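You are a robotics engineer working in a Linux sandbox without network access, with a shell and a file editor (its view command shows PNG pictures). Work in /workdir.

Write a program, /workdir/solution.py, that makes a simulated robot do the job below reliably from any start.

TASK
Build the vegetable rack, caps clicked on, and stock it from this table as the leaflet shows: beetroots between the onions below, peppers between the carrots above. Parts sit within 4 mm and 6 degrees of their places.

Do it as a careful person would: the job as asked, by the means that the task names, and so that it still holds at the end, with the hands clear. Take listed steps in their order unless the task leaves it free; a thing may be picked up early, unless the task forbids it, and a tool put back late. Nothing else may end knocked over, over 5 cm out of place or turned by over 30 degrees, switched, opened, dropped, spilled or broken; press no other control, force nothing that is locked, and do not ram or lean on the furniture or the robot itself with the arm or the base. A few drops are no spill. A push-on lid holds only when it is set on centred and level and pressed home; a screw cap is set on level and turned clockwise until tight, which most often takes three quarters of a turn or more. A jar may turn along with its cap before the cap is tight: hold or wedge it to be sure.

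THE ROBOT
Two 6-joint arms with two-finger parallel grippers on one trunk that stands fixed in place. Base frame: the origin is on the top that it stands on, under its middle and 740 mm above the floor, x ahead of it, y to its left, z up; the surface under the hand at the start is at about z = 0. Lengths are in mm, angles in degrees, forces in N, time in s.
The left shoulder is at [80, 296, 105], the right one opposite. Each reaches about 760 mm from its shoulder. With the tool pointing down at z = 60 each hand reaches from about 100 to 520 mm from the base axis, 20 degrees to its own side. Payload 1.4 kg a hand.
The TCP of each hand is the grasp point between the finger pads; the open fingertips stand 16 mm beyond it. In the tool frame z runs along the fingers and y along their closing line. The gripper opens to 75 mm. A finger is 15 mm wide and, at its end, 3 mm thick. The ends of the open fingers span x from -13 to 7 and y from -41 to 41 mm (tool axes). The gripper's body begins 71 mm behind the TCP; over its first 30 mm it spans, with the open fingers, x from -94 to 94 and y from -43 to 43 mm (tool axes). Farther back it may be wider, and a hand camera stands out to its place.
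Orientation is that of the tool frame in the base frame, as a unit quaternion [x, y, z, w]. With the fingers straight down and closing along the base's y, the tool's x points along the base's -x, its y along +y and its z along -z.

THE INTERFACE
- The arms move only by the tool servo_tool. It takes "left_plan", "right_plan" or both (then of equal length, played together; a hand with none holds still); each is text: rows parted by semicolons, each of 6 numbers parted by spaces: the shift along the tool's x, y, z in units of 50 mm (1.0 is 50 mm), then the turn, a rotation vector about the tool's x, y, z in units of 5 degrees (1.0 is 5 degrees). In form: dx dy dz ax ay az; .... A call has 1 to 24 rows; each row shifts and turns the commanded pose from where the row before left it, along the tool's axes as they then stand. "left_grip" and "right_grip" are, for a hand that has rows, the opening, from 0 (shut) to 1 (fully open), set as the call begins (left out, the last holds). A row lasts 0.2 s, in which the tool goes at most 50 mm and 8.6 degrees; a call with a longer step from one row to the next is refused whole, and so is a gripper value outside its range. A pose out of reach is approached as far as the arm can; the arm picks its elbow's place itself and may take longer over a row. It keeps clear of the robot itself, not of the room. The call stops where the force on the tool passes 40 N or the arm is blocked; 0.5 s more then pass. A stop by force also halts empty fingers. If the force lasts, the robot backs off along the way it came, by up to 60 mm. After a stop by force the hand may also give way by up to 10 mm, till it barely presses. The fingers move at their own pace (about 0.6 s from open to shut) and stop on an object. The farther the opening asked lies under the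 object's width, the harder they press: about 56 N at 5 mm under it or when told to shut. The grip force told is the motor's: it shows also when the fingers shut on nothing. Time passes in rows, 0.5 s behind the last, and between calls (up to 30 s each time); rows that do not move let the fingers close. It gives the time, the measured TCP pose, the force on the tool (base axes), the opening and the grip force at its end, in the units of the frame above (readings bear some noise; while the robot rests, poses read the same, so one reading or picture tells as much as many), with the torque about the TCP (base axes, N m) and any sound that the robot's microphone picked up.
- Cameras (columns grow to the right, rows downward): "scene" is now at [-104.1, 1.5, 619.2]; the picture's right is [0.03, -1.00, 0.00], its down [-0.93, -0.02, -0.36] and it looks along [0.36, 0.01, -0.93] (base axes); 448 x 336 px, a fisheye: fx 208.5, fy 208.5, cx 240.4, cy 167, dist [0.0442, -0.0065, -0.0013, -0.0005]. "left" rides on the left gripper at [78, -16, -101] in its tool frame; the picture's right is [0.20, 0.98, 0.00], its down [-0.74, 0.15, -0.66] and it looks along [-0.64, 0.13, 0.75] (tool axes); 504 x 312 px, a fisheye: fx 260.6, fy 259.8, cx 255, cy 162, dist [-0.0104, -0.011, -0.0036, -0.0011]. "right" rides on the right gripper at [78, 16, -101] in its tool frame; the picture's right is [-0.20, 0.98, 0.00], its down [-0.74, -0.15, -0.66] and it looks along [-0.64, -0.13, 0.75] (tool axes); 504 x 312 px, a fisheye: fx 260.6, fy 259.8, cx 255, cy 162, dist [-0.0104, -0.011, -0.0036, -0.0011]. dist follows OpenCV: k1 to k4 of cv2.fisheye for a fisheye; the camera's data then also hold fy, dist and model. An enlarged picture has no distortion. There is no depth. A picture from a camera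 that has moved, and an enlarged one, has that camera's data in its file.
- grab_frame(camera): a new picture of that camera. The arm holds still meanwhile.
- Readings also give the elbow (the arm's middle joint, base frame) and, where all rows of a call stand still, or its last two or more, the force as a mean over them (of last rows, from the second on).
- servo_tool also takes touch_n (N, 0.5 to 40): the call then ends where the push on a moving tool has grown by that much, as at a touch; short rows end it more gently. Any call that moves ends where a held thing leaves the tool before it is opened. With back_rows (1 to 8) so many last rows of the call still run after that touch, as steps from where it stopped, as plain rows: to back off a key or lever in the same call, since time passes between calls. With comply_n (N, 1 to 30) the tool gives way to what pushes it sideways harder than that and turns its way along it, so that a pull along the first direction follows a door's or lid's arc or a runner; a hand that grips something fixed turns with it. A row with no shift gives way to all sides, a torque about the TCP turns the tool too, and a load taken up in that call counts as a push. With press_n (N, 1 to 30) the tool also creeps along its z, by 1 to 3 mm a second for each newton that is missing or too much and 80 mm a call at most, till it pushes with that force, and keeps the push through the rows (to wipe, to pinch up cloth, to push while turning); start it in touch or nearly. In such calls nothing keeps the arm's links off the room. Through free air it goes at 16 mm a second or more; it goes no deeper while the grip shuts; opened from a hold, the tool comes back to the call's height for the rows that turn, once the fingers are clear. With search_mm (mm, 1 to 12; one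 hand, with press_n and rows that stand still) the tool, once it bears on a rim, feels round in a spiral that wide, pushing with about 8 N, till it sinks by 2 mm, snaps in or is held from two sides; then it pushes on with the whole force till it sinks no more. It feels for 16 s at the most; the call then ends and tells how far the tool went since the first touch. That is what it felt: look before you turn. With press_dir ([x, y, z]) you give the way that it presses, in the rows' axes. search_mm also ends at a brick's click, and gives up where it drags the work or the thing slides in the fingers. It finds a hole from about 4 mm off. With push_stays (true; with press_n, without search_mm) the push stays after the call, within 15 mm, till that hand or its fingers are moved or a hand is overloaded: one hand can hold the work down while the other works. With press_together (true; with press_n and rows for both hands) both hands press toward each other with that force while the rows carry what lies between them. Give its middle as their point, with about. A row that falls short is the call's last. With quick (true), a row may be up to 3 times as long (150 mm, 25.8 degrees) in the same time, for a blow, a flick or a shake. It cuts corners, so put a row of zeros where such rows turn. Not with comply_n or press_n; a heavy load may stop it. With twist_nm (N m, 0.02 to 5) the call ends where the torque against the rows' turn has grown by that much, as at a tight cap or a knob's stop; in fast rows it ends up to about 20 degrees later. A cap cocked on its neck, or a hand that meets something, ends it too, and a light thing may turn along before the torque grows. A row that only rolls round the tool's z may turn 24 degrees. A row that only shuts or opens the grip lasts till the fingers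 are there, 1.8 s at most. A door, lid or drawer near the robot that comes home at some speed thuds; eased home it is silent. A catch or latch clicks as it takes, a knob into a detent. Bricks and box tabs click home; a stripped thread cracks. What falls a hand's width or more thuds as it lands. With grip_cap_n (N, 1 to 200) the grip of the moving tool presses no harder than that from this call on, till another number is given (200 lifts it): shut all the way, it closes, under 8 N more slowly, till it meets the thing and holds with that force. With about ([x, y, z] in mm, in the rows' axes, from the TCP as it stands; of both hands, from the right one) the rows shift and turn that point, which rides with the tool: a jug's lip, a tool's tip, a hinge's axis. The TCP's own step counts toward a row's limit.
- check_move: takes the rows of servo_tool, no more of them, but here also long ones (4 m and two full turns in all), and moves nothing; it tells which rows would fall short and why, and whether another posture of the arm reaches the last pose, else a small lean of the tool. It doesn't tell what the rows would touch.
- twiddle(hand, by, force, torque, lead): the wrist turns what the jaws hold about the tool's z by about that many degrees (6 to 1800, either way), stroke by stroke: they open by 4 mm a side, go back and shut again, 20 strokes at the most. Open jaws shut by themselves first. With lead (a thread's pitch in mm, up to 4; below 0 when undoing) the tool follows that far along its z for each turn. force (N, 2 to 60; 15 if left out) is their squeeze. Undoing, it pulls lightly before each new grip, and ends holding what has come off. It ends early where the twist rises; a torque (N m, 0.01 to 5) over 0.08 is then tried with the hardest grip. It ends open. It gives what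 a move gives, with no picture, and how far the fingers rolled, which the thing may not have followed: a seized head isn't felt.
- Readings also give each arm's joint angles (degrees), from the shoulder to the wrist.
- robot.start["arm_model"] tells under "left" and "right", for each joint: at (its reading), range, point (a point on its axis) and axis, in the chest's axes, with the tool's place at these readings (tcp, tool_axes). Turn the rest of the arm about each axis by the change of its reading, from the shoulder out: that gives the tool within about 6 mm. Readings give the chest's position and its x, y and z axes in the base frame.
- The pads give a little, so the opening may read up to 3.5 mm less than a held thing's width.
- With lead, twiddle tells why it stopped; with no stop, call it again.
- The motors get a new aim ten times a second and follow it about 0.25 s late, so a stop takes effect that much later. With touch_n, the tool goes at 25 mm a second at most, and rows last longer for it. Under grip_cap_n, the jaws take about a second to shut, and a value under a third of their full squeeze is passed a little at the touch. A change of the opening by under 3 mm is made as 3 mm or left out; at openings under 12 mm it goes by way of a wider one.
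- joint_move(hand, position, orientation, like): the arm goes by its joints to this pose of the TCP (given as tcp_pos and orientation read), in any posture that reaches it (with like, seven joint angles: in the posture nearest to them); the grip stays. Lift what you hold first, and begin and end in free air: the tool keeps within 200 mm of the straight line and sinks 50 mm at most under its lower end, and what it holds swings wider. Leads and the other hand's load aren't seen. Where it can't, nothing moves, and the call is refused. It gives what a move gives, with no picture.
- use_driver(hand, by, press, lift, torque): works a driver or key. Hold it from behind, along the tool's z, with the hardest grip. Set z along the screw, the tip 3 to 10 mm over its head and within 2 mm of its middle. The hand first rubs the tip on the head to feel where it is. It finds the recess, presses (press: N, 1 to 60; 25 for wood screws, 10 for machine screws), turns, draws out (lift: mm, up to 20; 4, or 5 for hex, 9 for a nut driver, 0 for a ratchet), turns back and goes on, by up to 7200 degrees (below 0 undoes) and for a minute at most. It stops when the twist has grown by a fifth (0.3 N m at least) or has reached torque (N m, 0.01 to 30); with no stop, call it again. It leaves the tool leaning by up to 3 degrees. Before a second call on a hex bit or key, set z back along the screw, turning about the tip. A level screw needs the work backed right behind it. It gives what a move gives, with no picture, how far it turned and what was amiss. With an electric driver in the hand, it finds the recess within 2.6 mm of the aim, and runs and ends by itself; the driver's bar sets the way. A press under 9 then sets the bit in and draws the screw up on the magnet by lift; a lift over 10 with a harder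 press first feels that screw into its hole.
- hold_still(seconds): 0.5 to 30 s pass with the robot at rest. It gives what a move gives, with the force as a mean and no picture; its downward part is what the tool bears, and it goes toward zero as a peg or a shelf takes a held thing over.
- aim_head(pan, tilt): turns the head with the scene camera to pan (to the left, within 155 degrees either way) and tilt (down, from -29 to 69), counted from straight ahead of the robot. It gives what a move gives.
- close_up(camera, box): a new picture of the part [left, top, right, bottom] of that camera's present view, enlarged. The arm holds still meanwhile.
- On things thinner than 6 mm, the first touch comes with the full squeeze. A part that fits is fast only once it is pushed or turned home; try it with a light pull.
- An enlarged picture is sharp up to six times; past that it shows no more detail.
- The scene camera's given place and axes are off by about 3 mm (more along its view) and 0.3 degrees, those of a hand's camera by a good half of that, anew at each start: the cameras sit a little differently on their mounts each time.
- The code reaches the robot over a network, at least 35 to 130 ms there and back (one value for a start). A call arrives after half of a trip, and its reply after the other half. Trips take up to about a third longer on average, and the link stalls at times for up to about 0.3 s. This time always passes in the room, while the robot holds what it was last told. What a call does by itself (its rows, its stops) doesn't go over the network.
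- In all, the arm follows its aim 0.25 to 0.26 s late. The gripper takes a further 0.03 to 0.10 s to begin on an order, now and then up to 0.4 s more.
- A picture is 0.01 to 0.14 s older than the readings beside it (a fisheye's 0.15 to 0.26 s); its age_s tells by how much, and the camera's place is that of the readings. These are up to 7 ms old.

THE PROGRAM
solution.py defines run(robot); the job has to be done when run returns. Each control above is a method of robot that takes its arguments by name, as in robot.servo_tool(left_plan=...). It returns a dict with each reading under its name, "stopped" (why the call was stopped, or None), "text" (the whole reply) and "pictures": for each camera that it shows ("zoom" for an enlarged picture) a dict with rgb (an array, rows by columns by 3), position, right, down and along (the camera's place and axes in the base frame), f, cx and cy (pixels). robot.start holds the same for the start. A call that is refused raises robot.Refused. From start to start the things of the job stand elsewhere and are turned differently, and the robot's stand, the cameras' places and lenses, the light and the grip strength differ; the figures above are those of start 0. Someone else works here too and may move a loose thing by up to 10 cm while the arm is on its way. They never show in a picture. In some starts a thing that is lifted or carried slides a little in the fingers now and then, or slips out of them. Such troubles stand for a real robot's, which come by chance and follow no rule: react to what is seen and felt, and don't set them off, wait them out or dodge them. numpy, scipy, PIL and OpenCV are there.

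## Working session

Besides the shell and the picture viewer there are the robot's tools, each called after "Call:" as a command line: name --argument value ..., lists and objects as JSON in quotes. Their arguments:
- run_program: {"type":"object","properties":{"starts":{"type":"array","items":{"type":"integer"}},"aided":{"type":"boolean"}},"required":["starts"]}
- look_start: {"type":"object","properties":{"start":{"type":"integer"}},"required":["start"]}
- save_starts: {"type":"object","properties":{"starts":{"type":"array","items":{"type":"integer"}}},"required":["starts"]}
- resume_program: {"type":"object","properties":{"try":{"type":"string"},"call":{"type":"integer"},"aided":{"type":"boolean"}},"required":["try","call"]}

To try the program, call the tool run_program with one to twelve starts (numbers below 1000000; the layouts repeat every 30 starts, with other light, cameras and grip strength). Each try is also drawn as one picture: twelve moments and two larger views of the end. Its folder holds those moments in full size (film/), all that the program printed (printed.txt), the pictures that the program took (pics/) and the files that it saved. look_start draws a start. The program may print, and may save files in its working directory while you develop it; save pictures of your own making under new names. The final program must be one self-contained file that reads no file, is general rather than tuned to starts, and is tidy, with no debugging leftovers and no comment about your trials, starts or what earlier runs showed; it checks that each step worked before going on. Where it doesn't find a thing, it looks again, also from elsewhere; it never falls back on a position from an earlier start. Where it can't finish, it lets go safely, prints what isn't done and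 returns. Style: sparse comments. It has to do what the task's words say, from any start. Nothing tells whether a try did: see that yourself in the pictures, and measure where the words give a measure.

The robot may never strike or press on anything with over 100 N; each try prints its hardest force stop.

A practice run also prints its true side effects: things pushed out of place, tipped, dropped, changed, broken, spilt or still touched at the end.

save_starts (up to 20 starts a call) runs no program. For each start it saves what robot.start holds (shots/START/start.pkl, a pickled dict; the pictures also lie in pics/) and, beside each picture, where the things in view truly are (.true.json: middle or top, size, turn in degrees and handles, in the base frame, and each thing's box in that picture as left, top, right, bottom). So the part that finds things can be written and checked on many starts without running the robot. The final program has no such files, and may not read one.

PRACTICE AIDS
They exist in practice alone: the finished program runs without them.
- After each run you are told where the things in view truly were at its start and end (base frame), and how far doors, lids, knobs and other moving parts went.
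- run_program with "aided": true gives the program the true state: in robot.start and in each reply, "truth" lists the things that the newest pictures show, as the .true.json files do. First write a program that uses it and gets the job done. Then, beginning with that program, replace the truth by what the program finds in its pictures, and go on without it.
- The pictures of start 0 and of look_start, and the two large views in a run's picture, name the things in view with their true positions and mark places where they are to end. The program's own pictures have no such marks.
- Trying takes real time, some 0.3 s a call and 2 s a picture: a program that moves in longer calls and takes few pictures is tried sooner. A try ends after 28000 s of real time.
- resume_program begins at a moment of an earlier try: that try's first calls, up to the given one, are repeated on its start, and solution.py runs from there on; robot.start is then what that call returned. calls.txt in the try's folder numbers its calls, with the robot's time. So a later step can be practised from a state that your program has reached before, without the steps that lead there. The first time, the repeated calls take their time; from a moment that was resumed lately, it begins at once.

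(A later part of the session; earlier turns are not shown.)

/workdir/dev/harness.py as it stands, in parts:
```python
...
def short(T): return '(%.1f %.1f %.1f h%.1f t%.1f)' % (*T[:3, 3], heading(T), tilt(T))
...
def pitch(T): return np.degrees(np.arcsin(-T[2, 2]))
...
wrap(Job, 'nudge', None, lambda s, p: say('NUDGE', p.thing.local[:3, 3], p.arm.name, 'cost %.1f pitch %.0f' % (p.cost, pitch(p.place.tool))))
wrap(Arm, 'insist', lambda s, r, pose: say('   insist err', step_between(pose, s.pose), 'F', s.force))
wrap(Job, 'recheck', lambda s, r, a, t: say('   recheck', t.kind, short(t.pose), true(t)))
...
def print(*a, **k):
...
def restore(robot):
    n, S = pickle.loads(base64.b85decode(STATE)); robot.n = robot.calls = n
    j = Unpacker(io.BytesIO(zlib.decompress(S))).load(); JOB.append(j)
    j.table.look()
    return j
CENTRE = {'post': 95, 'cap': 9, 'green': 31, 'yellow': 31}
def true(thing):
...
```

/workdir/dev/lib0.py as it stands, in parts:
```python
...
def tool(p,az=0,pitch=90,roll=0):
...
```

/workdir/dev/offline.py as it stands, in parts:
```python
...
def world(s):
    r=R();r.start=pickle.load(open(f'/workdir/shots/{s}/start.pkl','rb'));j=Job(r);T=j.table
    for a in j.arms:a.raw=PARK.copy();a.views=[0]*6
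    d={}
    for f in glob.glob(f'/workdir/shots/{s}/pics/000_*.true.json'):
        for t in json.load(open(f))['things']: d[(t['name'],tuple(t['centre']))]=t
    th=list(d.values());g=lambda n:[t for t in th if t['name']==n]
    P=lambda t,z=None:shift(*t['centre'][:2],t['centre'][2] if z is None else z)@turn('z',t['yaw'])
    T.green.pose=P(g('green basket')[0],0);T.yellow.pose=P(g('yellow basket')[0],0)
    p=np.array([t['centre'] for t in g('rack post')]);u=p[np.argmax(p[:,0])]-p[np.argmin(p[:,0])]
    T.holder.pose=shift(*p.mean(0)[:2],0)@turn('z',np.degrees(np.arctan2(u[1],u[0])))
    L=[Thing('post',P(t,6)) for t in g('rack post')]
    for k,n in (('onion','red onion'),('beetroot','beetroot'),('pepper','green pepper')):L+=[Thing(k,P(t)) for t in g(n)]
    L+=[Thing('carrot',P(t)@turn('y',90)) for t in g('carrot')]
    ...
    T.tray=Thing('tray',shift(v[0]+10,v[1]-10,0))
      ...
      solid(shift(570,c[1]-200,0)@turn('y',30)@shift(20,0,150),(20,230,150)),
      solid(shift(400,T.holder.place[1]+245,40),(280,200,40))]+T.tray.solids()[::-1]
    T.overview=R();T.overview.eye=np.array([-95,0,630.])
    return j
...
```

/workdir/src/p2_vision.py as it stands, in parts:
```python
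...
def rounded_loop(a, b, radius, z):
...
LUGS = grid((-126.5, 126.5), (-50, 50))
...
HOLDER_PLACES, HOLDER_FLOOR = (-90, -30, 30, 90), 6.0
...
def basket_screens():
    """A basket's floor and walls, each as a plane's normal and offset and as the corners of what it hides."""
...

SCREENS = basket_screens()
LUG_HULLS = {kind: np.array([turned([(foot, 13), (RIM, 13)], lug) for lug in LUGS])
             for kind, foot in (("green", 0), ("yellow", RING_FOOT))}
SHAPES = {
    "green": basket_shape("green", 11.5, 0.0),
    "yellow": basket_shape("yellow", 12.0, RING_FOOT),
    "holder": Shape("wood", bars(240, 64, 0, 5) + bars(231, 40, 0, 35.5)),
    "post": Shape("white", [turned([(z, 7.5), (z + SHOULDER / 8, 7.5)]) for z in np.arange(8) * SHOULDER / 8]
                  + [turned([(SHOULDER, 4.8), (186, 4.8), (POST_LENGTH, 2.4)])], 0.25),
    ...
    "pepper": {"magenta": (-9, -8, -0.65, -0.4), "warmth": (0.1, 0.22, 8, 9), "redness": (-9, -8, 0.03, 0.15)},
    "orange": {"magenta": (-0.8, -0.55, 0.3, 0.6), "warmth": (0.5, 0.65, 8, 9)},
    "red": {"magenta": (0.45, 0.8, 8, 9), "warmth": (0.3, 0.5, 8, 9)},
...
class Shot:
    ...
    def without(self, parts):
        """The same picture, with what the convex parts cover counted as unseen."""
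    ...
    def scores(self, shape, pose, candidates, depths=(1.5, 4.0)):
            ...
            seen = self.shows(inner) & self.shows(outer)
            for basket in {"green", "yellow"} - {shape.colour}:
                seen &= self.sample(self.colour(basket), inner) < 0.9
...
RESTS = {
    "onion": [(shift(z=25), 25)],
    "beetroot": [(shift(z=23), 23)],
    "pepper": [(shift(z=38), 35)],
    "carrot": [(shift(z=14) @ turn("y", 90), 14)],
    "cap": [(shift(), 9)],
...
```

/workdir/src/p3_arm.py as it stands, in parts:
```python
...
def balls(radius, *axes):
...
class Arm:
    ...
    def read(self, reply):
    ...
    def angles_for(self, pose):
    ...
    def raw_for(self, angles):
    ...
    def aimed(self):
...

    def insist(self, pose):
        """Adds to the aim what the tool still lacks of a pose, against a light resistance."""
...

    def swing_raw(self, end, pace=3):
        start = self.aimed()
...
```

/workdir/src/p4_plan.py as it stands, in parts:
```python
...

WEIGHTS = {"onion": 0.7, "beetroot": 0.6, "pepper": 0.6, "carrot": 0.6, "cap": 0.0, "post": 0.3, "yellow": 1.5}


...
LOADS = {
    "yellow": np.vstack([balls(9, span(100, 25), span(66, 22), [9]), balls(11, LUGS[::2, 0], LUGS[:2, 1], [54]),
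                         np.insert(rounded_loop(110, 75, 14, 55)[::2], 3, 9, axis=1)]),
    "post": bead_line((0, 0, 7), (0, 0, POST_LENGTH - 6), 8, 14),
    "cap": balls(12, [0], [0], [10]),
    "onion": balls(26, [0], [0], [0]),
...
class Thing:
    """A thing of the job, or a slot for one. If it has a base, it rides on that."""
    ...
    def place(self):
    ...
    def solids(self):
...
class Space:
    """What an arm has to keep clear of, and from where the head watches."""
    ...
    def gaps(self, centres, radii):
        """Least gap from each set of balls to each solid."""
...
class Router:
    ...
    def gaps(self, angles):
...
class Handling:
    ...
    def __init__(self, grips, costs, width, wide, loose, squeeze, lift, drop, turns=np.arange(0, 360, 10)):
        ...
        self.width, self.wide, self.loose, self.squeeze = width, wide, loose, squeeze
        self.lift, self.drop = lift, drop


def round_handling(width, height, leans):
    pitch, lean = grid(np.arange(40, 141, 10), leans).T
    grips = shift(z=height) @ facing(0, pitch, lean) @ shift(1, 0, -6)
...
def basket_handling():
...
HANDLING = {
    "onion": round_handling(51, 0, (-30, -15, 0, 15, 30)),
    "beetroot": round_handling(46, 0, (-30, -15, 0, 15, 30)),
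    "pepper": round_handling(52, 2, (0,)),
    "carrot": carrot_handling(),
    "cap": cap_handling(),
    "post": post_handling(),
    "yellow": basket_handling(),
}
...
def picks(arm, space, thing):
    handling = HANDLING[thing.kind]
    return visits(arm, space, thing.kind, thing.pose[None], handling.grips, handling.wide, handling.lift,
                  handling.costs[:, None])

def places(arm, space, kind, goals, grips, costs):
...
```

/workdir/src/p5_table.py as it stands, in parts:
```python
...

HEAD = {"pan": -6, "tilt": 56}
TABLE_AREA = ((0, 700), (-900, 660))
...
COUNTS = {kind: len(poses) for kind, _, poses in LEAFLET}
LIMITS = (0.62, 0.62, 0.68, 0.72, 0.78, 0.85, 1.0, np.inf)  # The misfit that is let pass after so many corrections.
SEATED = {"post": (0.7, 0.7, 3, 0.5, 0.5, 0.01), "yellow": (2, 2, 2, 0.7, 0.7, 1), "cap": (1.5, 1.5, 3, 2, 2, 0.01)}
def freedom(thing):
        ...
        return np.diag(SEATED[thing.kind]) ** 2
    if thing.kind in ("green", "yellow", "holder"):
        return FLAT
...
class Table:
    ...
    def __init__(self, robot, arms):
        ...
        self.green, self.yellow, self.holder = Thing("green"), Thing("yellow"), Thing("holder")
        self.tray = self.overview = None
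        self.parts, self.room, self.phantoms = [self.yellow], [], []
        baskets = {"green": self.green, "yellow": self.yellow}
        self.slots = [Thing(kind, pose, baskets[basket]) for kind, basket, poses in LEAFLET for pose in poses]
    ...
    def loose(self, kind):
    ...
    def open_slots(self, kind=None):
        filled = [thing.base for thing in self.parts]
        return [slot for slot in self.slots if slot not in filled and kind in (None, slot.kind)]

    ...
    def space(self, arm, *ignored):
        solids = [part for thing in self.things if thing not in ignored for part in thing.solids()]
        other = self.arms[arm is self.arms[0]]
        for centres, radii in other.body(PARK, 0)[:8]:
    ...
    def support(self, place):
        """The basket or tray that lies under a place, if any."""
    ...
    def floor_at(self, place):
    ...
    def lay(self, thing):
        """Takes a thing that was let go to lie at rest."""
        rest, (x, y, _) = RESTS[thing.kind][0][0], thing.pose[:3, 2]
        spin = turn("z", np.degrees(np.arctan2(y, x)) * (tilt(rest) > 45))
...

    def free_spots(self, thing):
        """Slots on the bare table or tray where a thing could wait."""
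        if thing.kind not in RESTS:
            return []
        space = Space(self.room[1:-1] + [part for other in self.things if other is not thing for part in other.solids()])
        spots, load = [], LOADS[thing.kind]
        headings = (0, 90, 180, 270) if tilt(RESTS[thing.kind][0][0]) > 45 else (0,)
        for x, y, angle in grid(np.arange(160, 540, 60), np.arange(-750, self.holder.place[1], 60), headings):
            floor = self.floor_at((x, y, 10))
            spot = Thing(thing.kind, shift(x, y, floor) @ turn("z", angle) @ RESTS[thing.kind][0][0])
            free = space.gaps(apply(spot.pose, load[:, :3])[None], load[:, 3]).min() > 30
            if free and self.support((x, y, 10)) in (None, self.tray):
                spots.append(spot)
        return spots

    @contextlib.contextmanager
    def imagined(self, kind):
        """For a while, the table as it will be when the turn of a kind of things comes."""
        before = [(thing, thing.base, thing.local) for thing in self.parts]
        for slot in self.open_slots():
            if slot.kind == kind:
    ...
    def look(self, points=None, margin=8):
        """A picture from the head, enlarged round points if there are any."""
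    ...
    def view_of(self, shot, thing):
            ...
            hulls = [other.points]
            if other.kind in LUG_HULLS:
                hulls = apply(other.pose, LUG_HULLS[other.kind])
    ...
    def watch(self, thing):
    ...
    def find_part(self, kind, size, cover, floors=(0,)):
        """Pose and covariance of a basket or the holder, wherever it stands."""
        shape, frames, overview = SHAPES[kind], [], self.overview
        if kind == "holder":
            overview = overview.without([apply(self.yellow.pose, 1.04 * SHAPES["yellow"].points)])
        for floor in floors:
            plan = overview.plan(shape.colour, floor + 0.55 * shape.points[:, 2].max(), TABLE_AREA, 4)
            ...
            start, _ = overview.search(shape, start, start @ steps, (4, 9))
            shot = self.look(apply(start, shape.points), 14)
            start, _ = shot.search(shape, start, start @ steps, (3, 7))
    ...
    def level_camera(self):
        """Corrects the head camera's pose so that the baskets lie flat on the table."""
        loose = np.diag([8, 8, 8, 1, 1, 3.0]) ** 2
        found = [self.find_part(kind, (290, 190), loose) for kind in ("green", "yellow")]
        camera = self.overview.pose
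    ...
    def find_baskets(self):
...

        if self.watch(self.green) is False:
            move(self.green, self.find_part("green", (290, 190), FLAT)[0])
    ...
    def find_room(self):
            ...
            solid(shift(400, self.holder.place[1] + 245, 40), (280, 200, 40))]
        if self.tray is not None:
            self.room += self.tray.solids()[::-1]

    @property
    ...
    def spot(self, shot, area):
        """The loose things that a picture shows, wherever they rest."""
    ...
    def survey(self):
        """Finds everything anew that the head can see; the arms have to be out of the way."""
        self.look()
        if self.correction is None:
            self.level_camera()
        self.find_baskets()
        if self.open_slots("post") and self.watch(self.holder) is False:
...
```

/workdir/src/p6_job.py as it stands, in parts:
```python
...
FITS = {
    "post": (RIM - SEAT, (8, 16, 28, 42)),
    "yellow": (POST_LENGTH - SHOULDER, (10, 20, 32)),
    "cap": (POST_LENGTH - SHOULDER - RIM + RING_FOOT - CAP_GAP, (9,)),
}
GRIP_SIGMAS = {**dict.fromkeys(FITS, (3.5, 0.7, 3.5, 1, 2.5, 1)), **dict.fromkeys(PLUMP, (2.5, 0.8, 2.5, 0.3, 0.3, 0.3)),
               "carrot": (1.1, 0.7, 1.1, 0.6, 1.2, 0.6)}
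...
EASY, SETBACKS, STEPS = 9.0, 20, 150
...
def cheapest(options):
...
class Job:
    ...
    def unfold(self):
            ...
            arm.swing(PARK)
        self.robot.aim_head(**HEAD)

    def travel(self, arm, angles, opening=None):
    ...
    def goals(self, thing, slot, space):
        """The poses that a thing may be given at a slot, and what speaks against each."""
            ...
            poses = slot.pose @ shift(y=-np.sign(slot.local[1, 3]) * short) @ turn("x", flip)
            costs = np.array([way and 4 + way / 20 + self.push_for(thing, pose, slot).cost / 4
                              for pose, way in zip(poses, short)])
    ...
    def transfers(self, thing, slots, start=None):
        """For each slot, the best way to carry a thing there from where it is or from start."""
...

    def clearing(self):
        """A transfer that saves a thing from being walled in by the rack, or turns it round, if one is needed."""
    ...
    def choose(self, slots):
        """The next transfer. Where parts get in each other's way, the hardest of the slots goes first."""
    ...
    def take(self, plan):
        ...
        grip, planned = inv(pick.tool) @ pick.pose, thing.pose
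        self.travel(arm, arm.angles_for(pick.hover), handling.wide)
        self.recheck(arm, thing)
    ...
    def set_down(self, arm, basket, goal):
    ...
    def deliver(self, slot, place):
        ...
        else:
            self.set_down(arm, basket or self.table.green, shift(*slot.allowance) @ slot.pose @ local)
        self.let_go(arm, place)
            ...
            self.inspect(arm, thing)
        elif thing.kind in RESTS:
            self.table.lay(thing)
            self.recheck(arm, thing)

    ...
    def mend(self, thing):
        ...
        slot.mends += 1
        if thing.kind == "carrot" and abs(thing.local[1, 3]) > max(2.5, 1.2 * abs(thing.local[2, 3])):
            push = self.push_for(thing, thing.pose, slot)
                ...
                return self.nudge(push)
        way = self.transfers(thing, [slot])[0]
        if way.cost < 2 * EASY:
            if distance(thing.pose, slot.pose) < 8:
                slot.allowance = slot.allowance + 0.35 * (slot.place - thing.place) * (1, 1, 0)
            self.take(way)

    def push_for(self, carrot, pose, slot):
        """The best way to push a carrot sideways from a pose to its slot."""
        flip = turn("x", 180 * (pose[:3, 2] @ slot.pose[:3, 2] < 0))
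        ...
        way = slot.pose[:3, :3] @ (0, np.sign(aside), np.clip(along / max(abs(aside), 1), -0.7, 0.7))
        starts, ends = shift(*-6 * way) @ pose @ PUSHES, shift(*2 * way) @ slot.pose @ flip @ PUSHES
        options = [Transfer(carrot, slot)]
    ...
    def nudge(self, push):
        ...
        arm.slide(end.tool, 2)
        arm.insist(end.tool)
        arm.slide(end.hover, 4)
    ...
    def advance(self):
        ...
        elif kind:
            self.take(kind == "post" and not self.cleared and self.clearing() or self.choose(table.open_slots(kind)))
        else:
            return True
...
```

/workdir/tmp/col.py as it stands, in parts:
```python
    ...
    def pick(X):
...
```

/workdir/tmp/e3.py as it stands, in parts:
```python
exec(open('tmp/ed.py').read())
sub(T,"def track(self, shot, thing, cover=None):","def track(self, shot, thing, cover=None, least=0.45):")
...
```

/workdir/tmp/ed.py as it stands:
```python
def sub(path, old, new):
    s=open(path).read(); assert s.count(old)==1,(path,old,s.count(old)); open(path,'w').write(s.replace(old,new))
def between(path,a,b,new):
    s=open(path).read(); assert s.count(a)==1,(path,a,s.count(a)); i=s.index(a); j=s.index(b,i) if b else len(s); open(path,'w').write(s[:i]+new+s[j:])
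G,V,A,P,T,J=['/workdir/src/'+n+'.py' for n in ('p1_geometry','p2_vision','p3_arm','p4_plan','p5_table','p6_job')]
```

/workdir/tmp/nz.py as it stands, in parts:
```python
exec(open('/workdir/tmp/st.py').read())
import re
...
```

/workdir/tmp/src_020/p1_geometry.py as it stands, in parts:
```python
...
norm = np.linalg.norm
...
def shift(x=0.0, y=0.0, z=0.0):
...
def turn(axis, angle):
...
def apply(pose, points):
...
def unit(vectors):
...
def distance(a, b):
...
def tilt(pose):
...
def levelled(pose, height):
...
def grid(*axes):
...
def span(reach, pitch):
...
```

```bash
cd /workdir; cat > tmp/e4.py <<'EOF'
exec(open('tmp/ed.py').read())
VV=G if '"orange": {' in open(G).read() else V
sub(VV,'''"warmth": (0.5, 0.65, 8, 9)},''','''"warmth": (0.5, 0.65, 8, 9), "redness": (0.5, 0.7, 8, 9)},''')
# holder
sub(T,"""        shape, frames, overview = SHAPES[kind], [], self.overview
        if kind == "holder":
            overview = overview.without([apply(self.yellow.pose, 1.04 * SHAPES["yellow"].points)])
""","""        screens = [apply(self.yellow.pose, 1.04 * SHAPES["yellow"].points)] if kind == "holder" else []
        shape, frames, overview = SHAPES[kind], [], self.overview.without(screens)
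""")
sub(T,"shot = self.look(apply(start, shape.points), 14)","shot = self.look(apply(start, shape.points), 14).without(screens)")
sub(T,"""        self.look()
        if self.correction is None:
            self.level_camera()
""","""        if self.holder.local is None:
            self.correction = None
            self.robot.aim_head(*next(self.aims))
            self.look()
            self.level_camera()
        else:
            self.look()
""")
sub(T,"self.robot.aim_head(*next(self.aims))","self.robot.aim_head(**next(self.aims))")
sub(T,'''HEAD = {"pan": -6, "tilt": 56}''','''HEAD_AIMS = [{"pan": pan, "tilt": down} for pan, down in ((-6, 56), (12, 60), (-24, 52))]''')
sub(T,"        self.tray = self.overview = None\n","        self.tray = self.overview = None\n        self.aims = itertools.cycle(HEAD_AIMS)\n")
sub(J,"        self.robot.aim_head(**HEAD)\n","")
sub(T,"LIMITS = (0.62, 0.62, 0.68, 0.72, 0.78, 0.85, 1.0, np.inf)","LIMITS = (0.55, 0.58, 0.64, 0.7, 0.78, 0.85, 1.0, np.inf)")
# narrower opening for things in their places
sub(P,"""        self.lift, self.drop = lift, drop
""","""        self.lift, self.drop = lift, drop

    def opening_for(self, thing):
        return self.wide if thing.base is None else self.loose + 2
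""")
sub(P,"""handling.grips, handling.wide, handling.lift,
                  handling.costs[:, None])""","""handling.grips, handling.opening_for(thing),
                  handling.lift, handling.costs[:, None])""")
sub(J,"arm.angles_for(pick.hover), handling.wide)","arm.angles_for(pick.hover), handling.opening_for(thing))")
# mend
between(J,"""        if thing.kind == "carrot" and abs(thing.local[1, 3])""","""            if distance(thing.pose, slot.pose) < 8:""","""        way = self.transfers(thing, [slot])[0]
        direct = way.cost < 2 * EASY and distance(way.place.pose, slot.pose) < 1
        if thing.kind == "carrot" and not direct and abs(thing.local[1, 3]) > max(2.5, abs(thing.local[2, 3])):
            push = self.push_for(thing, thing.pose, slot)
            if np.isfinite(push.cost):
                return self.nudge(push)
        if way.cost < 2 * EASY:
""")
sub(J,"way and 4 + way / 20","way and 6 + way / 20")
sub(J,"shift(*2 * way) @ slot.pose","shift(*way) @ slot.pose")
sub(J,"arm.insist(end.tool)","arm.insist(end.tool, unit(end.tool[:3, 3] - start.tool[:3, 3]))")
between(A,"    def insist(self, pose):","    def swing_raw","""    def insist(self, pose, way):
        \"\"\"Adds to the aim, against a light resistance, until the tool has come as far as a pose along a way.\"\"\"
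        goal = self.raw_for(self.angles_for(pose))
        for _ in range(7):
            if (pose - self.pose)[:3, 3] @ way > 1:
                self.swing_raw(self.aimed() + 0.4 * np.clip(goal - self.raw, -1.2, 1.2), 2)

""")
# baskets can wait elsewhere
between(T,"    def free_spots(self, thing):","    @contextlib","""    def free_spots(self, thing):
        \"\"\"Slots on the bare table or tray where a thing could wait.\"\"\"
        poses, margin = [], 30
        if thing.kind in RESTS:
            rest = RESTS[thing.kind][0][0]
            headings = (0, 90, 180, 270) if tilt(rest) > 45 else (0,)
            poses = [shift(x, y, self.floor_at((x, y, 10))) @ turn("z", angle) @ rest for x, y, angle
                     in grid(np.arange(160, 540, 60), np.arange(-750, self.holder.place[1], 60), headings)
                     if self.support((x, y, 10)) in (None, self.tray)]
        elif thing is self.yellow:
            x, y, angle = grid(span(120, 30), span(120, 30), span(30, 15)).T
            poses, margin = levelled(thing.pose, 0) @ shift(x, y) @ turn("z", angle), 10
        tray = self.tray.solids()[thing.kind in RESTS:] if self.tray else []
        space = Space(self.room[1:] + tray + [part for other in self.things if other is not thing
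                                              for part in other.solids()])
        load = LOADS[thing.kind]
        return [Thing(thing.kind, pose) for pose in poses
                if space.gaps(apply(pose, load[:, :3])[None], load[:, 3]).min() > margin]

""")
sub(T,"""        if self.tray is not None:
            self.room += self.tray.solids()[::-1]
""","")
sub(T,"""        solids = [part for thing in self.things if thing not in ignored for part in thing.solids()]
""","""        solids = [part for thing in [*self.things, self.tray] if thing not in (None, *ignored) for part in thing.solids()]
""")
sub(T,"""        rest, (x, y, _) = RESTS""","""        if thing.kind not in RESTS:
            thing.pose = levelled(thing.pose, 0 if thing.kind in LUG_HULLS else HOLDER_FLOOR)
            return
        rest, (x, y, _) = RESTS""")
sub(J,"""        elif thing.kind in RESTS:
            self.table.lay(thing)""","""        else:
            self.table.lay(thing)""")
EOF
python3 tmp/e4.py; sed -i 's/ if thing.base is None else self.loose + 2/ if thing.base is None else self.loose + 2/' src/p4_plan.py
sed -i "s/wrap(Arm, 'insist', lambda s, r, pose: /wrap(Arm, 'insist', lambda s, r, pose, w: /" dev/harness.py
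sed -i 's/(280,200,40))\]+T.tray.solids()\[::-1\]/(280,200,40))]/' dev/offline.py
python3 - <<'EOF'
s=open('/workdir/tmp/st.py').read()
s=s.replace("    return j\n","    j.table.room=j.table.room[:6]\n    return j\n",1);open('/workdir/tmp/st.py','w').write(s)
EOF
cat > tmp/y2.py <<'EOF'
exec(open('/workdir/tmp/st.py').read())
import time
run='025_start91';j=load(run,532);overview(run,j,1);T=j.table
print(len(T.free_spots(T.yellow)));t=time.time()
w=j.choose(T.open_slots('yellow'));print(time.time()-t,w.cost,short(w.slot.pose),short(w.place.pose),pitch(w.pick.tool))
EOF
python3 tmp/y2.py
```

```text
10
5.852746963500977 2.344325439792797 (369.2 308.1 0.0 h-179.2 t0.0) (369.2 308.1 0.0 h-179.2 t0.0) 82.45547829279961
```

```bash
cd /workdir; cat > tmp/gm.py <<'EOF'
import sys
argv=sys.argv[1:];sys.argv=sys.argv[:1]
__name__='x';exec(open('/workdir/dev/offline.py').read())
j=world(2);T=j.table
T.tray=None;T.room=T.room[:3];T.holder.pose=shift(400,900)
for k,t in enumerate(T.parts): t.pose=shift(300,1100+k*200,0)
def hard():
    out={}
    for kind in COUNTS:
        with T.imagined(kind):
            for slot in T.open_slots(kind):
                best=np.inf
                for arm in sorted(j.arms,key=lambda a:distance(a.foot,slot.pose)):
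                    sp=T.space(arm,*T.loose(kind));g,e=j.goals(T.loose(kind)[0],slot,sp)
                    best=min(best,min(v.cost for v in places(arm,sp,kind,g,HANDLING[kind].grips,HANDLING[kind].costs[:,None]+e)))
                    if best<8: break
                out[kind]=max(out.get(kind,0),best)
    return out
for y in map(int,argv):
    row=[]
    for x in (160,190,220,250,300,340,380):
        T.green.pose=shift(x,y)@turn('z',-90)
        if min(Space(T.green.solids()).gaps(np.array([[[60,s*300,20]]]),[60]).min() for s in (1,-1))<0: row.append('   x   ');continue
        o=hard();k=max(o,key=o.get);row.append('%s%4.0f'%(k[:3],o[k]) if np.isfinite(o[k]) else '!'+''.join(q[:2] for q in o if np.isinf(o[q])))
    print(y,' | '.join(row),flush=True)
EOF
(OMP_NUM_THREADS=1 timeout 570 python3 tmp/gm.py -420 -340 -260 -180 > tmp/o1.txt &  OMP_NUM_THREADS=1 timeout 570 python3 tmp/gm.py -120 -60 0 100 160 > tmp/o2.txt; wait); cat tmp/o1.txt tmp/o2.txt
```

```text
-420    x    |    x    | !ca | !ca | car   9 | car   9 | car   9
-340    x    |    x    | car  12 | car  11 | car   9 | car   9 | car   9
-260    x    |    x    | !ca | car  10 | car   9 | car   9 | car   9
-180    x    |    x    | !ca | !ca | car   6 | car   7 | car   9
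-120    x    | cap   7 | cap   7 | cap   7 | car   5 | car   6 | car   7
-60 cap   6 | cap   5 | cap   6 | cap   6 | car   5 | car   6 | car   7
0 cap   5 | cap   5 | cap   5 | cap   5 | car   5 | car   7 | car   9
100 cap   6 | cap   6 | cap   6 | cap   6 | car   7 | car   7 | car   9
160    x    |    x    | !ca | !ca | car   7 | car   8 | car   9
```

```bash
cd /workdir; cat > tmp/e5.py <<'EOF'
exec(open('tmp/ed.py').read())
sub(P,'''"post": 0.3, "yellow": 1.5}''','''"post": 0.3,
           "green": 1.5, "yellow": 1.5}''')
between(P,'''    "yellow": np.vstack([balls(9''','''    "post": bead_line''','''    **dict.fromkeys(BASKETS, np.vstack([
        balls(9, span(100, 25), span(66, 22), [9]), balls(11, LUGS[::2, 0], LUGS[:2, 1], [54]),
        np.insert(rounded_loop(110, 75, 14, 55)[::2], 3, 9, axis=1)])),
''')
sub(P,'''    "yellow": basket_handling(),''','''    **dict.fromkeys(BASKETS, basket_handling()),''')
VV=G if 'SCREENS = basket_screens()' in open(G).read() else V
sub(VV,"SCREENS = basket_screens()","BASKETS = (\"green\", \"yellow\")\nSCREENS = basket_screens()")
sub(VV,'''for basket in {"green", "yellow"} - {shape.colour}:''','''for basket in set(BASKETS) - {shape.colour}:''')
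sub(T,'''if thing.kind in ("green", "yellow", "holder"):''','''if thing.kind in (*BASKETS, "holder"):''')
sub(T,'''for kind in ("green", "yellow")]''','''for kind in BASKETS]''')
sub(T,"0 if thing.kind in LUG_HULLS else","0 if thing.kind in BASKETS else")
sub(T,"if other.kind in LUG_HULLS:","if other.kind in BASKETS:")
sub(T,"""        elif thing is self.yellow:
            x, y, angle = grid(span(120, 30), span(120, 30), span(30, 15)).T
""","""        elif thing.kind in BASKETS:
            ways = span(120, 30) if thing is self.yellow else span(40, 10)
            x, y, angle = np.array([step for step in grid(ways, ways, span(15, 15)) if norm(step[:2]) < 1.1 * ways[-1]]).T
""")
sub(T,"        if self.watch(self.green) is False:","        if self.green in self.things and self.watch(self.green) is False:")
sub(J,"**dict.fromkeys(FITS, (3.5, 0.7, 3.5, 1, 2.5, 1)),","**dict.fromkeys(HANDLING, (3.5, 0.7, 3.5, 1, 2.5, 1)),")
sub(J,"""            self.set_down(arm, basket or self.table.green, shift(*slot.allowance) @ slot.pose @ local)""",
"""            landmark = basket or (self.table.yellow if thing is self.table.green else self.table.green)
            self.set_down(arm, landmark, shift(*slot.allowance) @ slot.pose @ local)""")
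sub(J,"""    def clearing(self):""","""    def stockable(self, site):
        \"\"\"Whether the carrots' places, the hardest to reach, can be served with the green basket at a site.\"\"\"
        def served(slot, arm):
            space = table.space(arm, *table.loose("carrot"))
            goals, extras = self.goals(None, slot, space)
            return cheapest(places(arm, space, "carrot", goals, HANDLING["carrot"].grips, extras)).cost < 1.5 * EASY

        table = self.table
        with table.imagined("carrot"):
            table.green.pose = site
            return all(any(served(slot, arm) for arm in self.ready_arms) for slot in table.open_slots("carrot"))

    def siting(self):
        \"\"\"A short transfer of the empty green basket, if it stands too close to an arm.\"\"\"
        green = self.table.green
        if not self.stockable(green.pose):
            spots = self.table.free_spots(green)
            spots.sort(key=lambda spot: -min(distance(spot.pose, arm.foot) for arm in self.arms))
            for way in self.transfers(green, spots[:20]):
                if way.cost < 2 * EASY and self.stockable(way.slot.pose):
                    return way
        return None

    def clearing(self):""")
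sub(T,"for thing in self.parts]\n        for slot in self.open_slots():","for thing in (self.green, *self.parts)]\n        for slot in self.open_slots():")
sub(J,"""            self.take(kind == "post" and not self.cleared and self.clearing() or self.choose(table.open_slots(kind)))
""","""            way = self.siting() if table.open_slots() == table.slots else None
            if kind == "post" and not self.cleared:
                way = self.clearing()
            self.take(way or self.choose(table.open_slots(kind)))
""")
EOF
python3 tmp/e5.py; sed -i 's/\bBASKETS\b/TRUEB/g' dev/harness.py; grep -n "self.goals(\|def goals\|def push_for\|push_for(" src/p6_job.py
```

```text
159:    def goals(self, thing, slot, space):
168:            costs = np.array([way and 6 + way / 20 + self.push_for(thing, pose, slot).cost / 4
182:                goals, extras = self.goals(thing, slot, space)
208:            goals, extras = self.goals(None, slot, space)
401:            goals, extras = self.goals(thing, slot, space)
449:            push = self.push_for(thing, thing.pose, slot)
457:    def push_for(self, carrot, pose, slot):
```

```bash
cd /workdir; wc src/*.py; cat build.sh; python3 --version
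```

```text
   112    418   3255 src/p1_geometry.py
   401   2728  21789 src/p2_vision.py
   324   1884  15412 src/p3_arm.py
   390   2380  18737 src/p4_plan.py
   392   2396  20659 src/p5_table.py
   544   2820  26064 src/p6_job.py
  2163  12626 105916 total
#!/bin/sh
# build.sh            -> final program
# build.sh dev/tN.py  -> with the development harness
cd /workdir
if [ -n "$1" ]; then cat src/p*.py dev/harness.py "$@" > solution.py; else cat src/p*.py > solution.py; fi
python3 -c "import ast;ast.parse(open('solution.py').read())" && wc -l solution.py
Python 3.13.15
```

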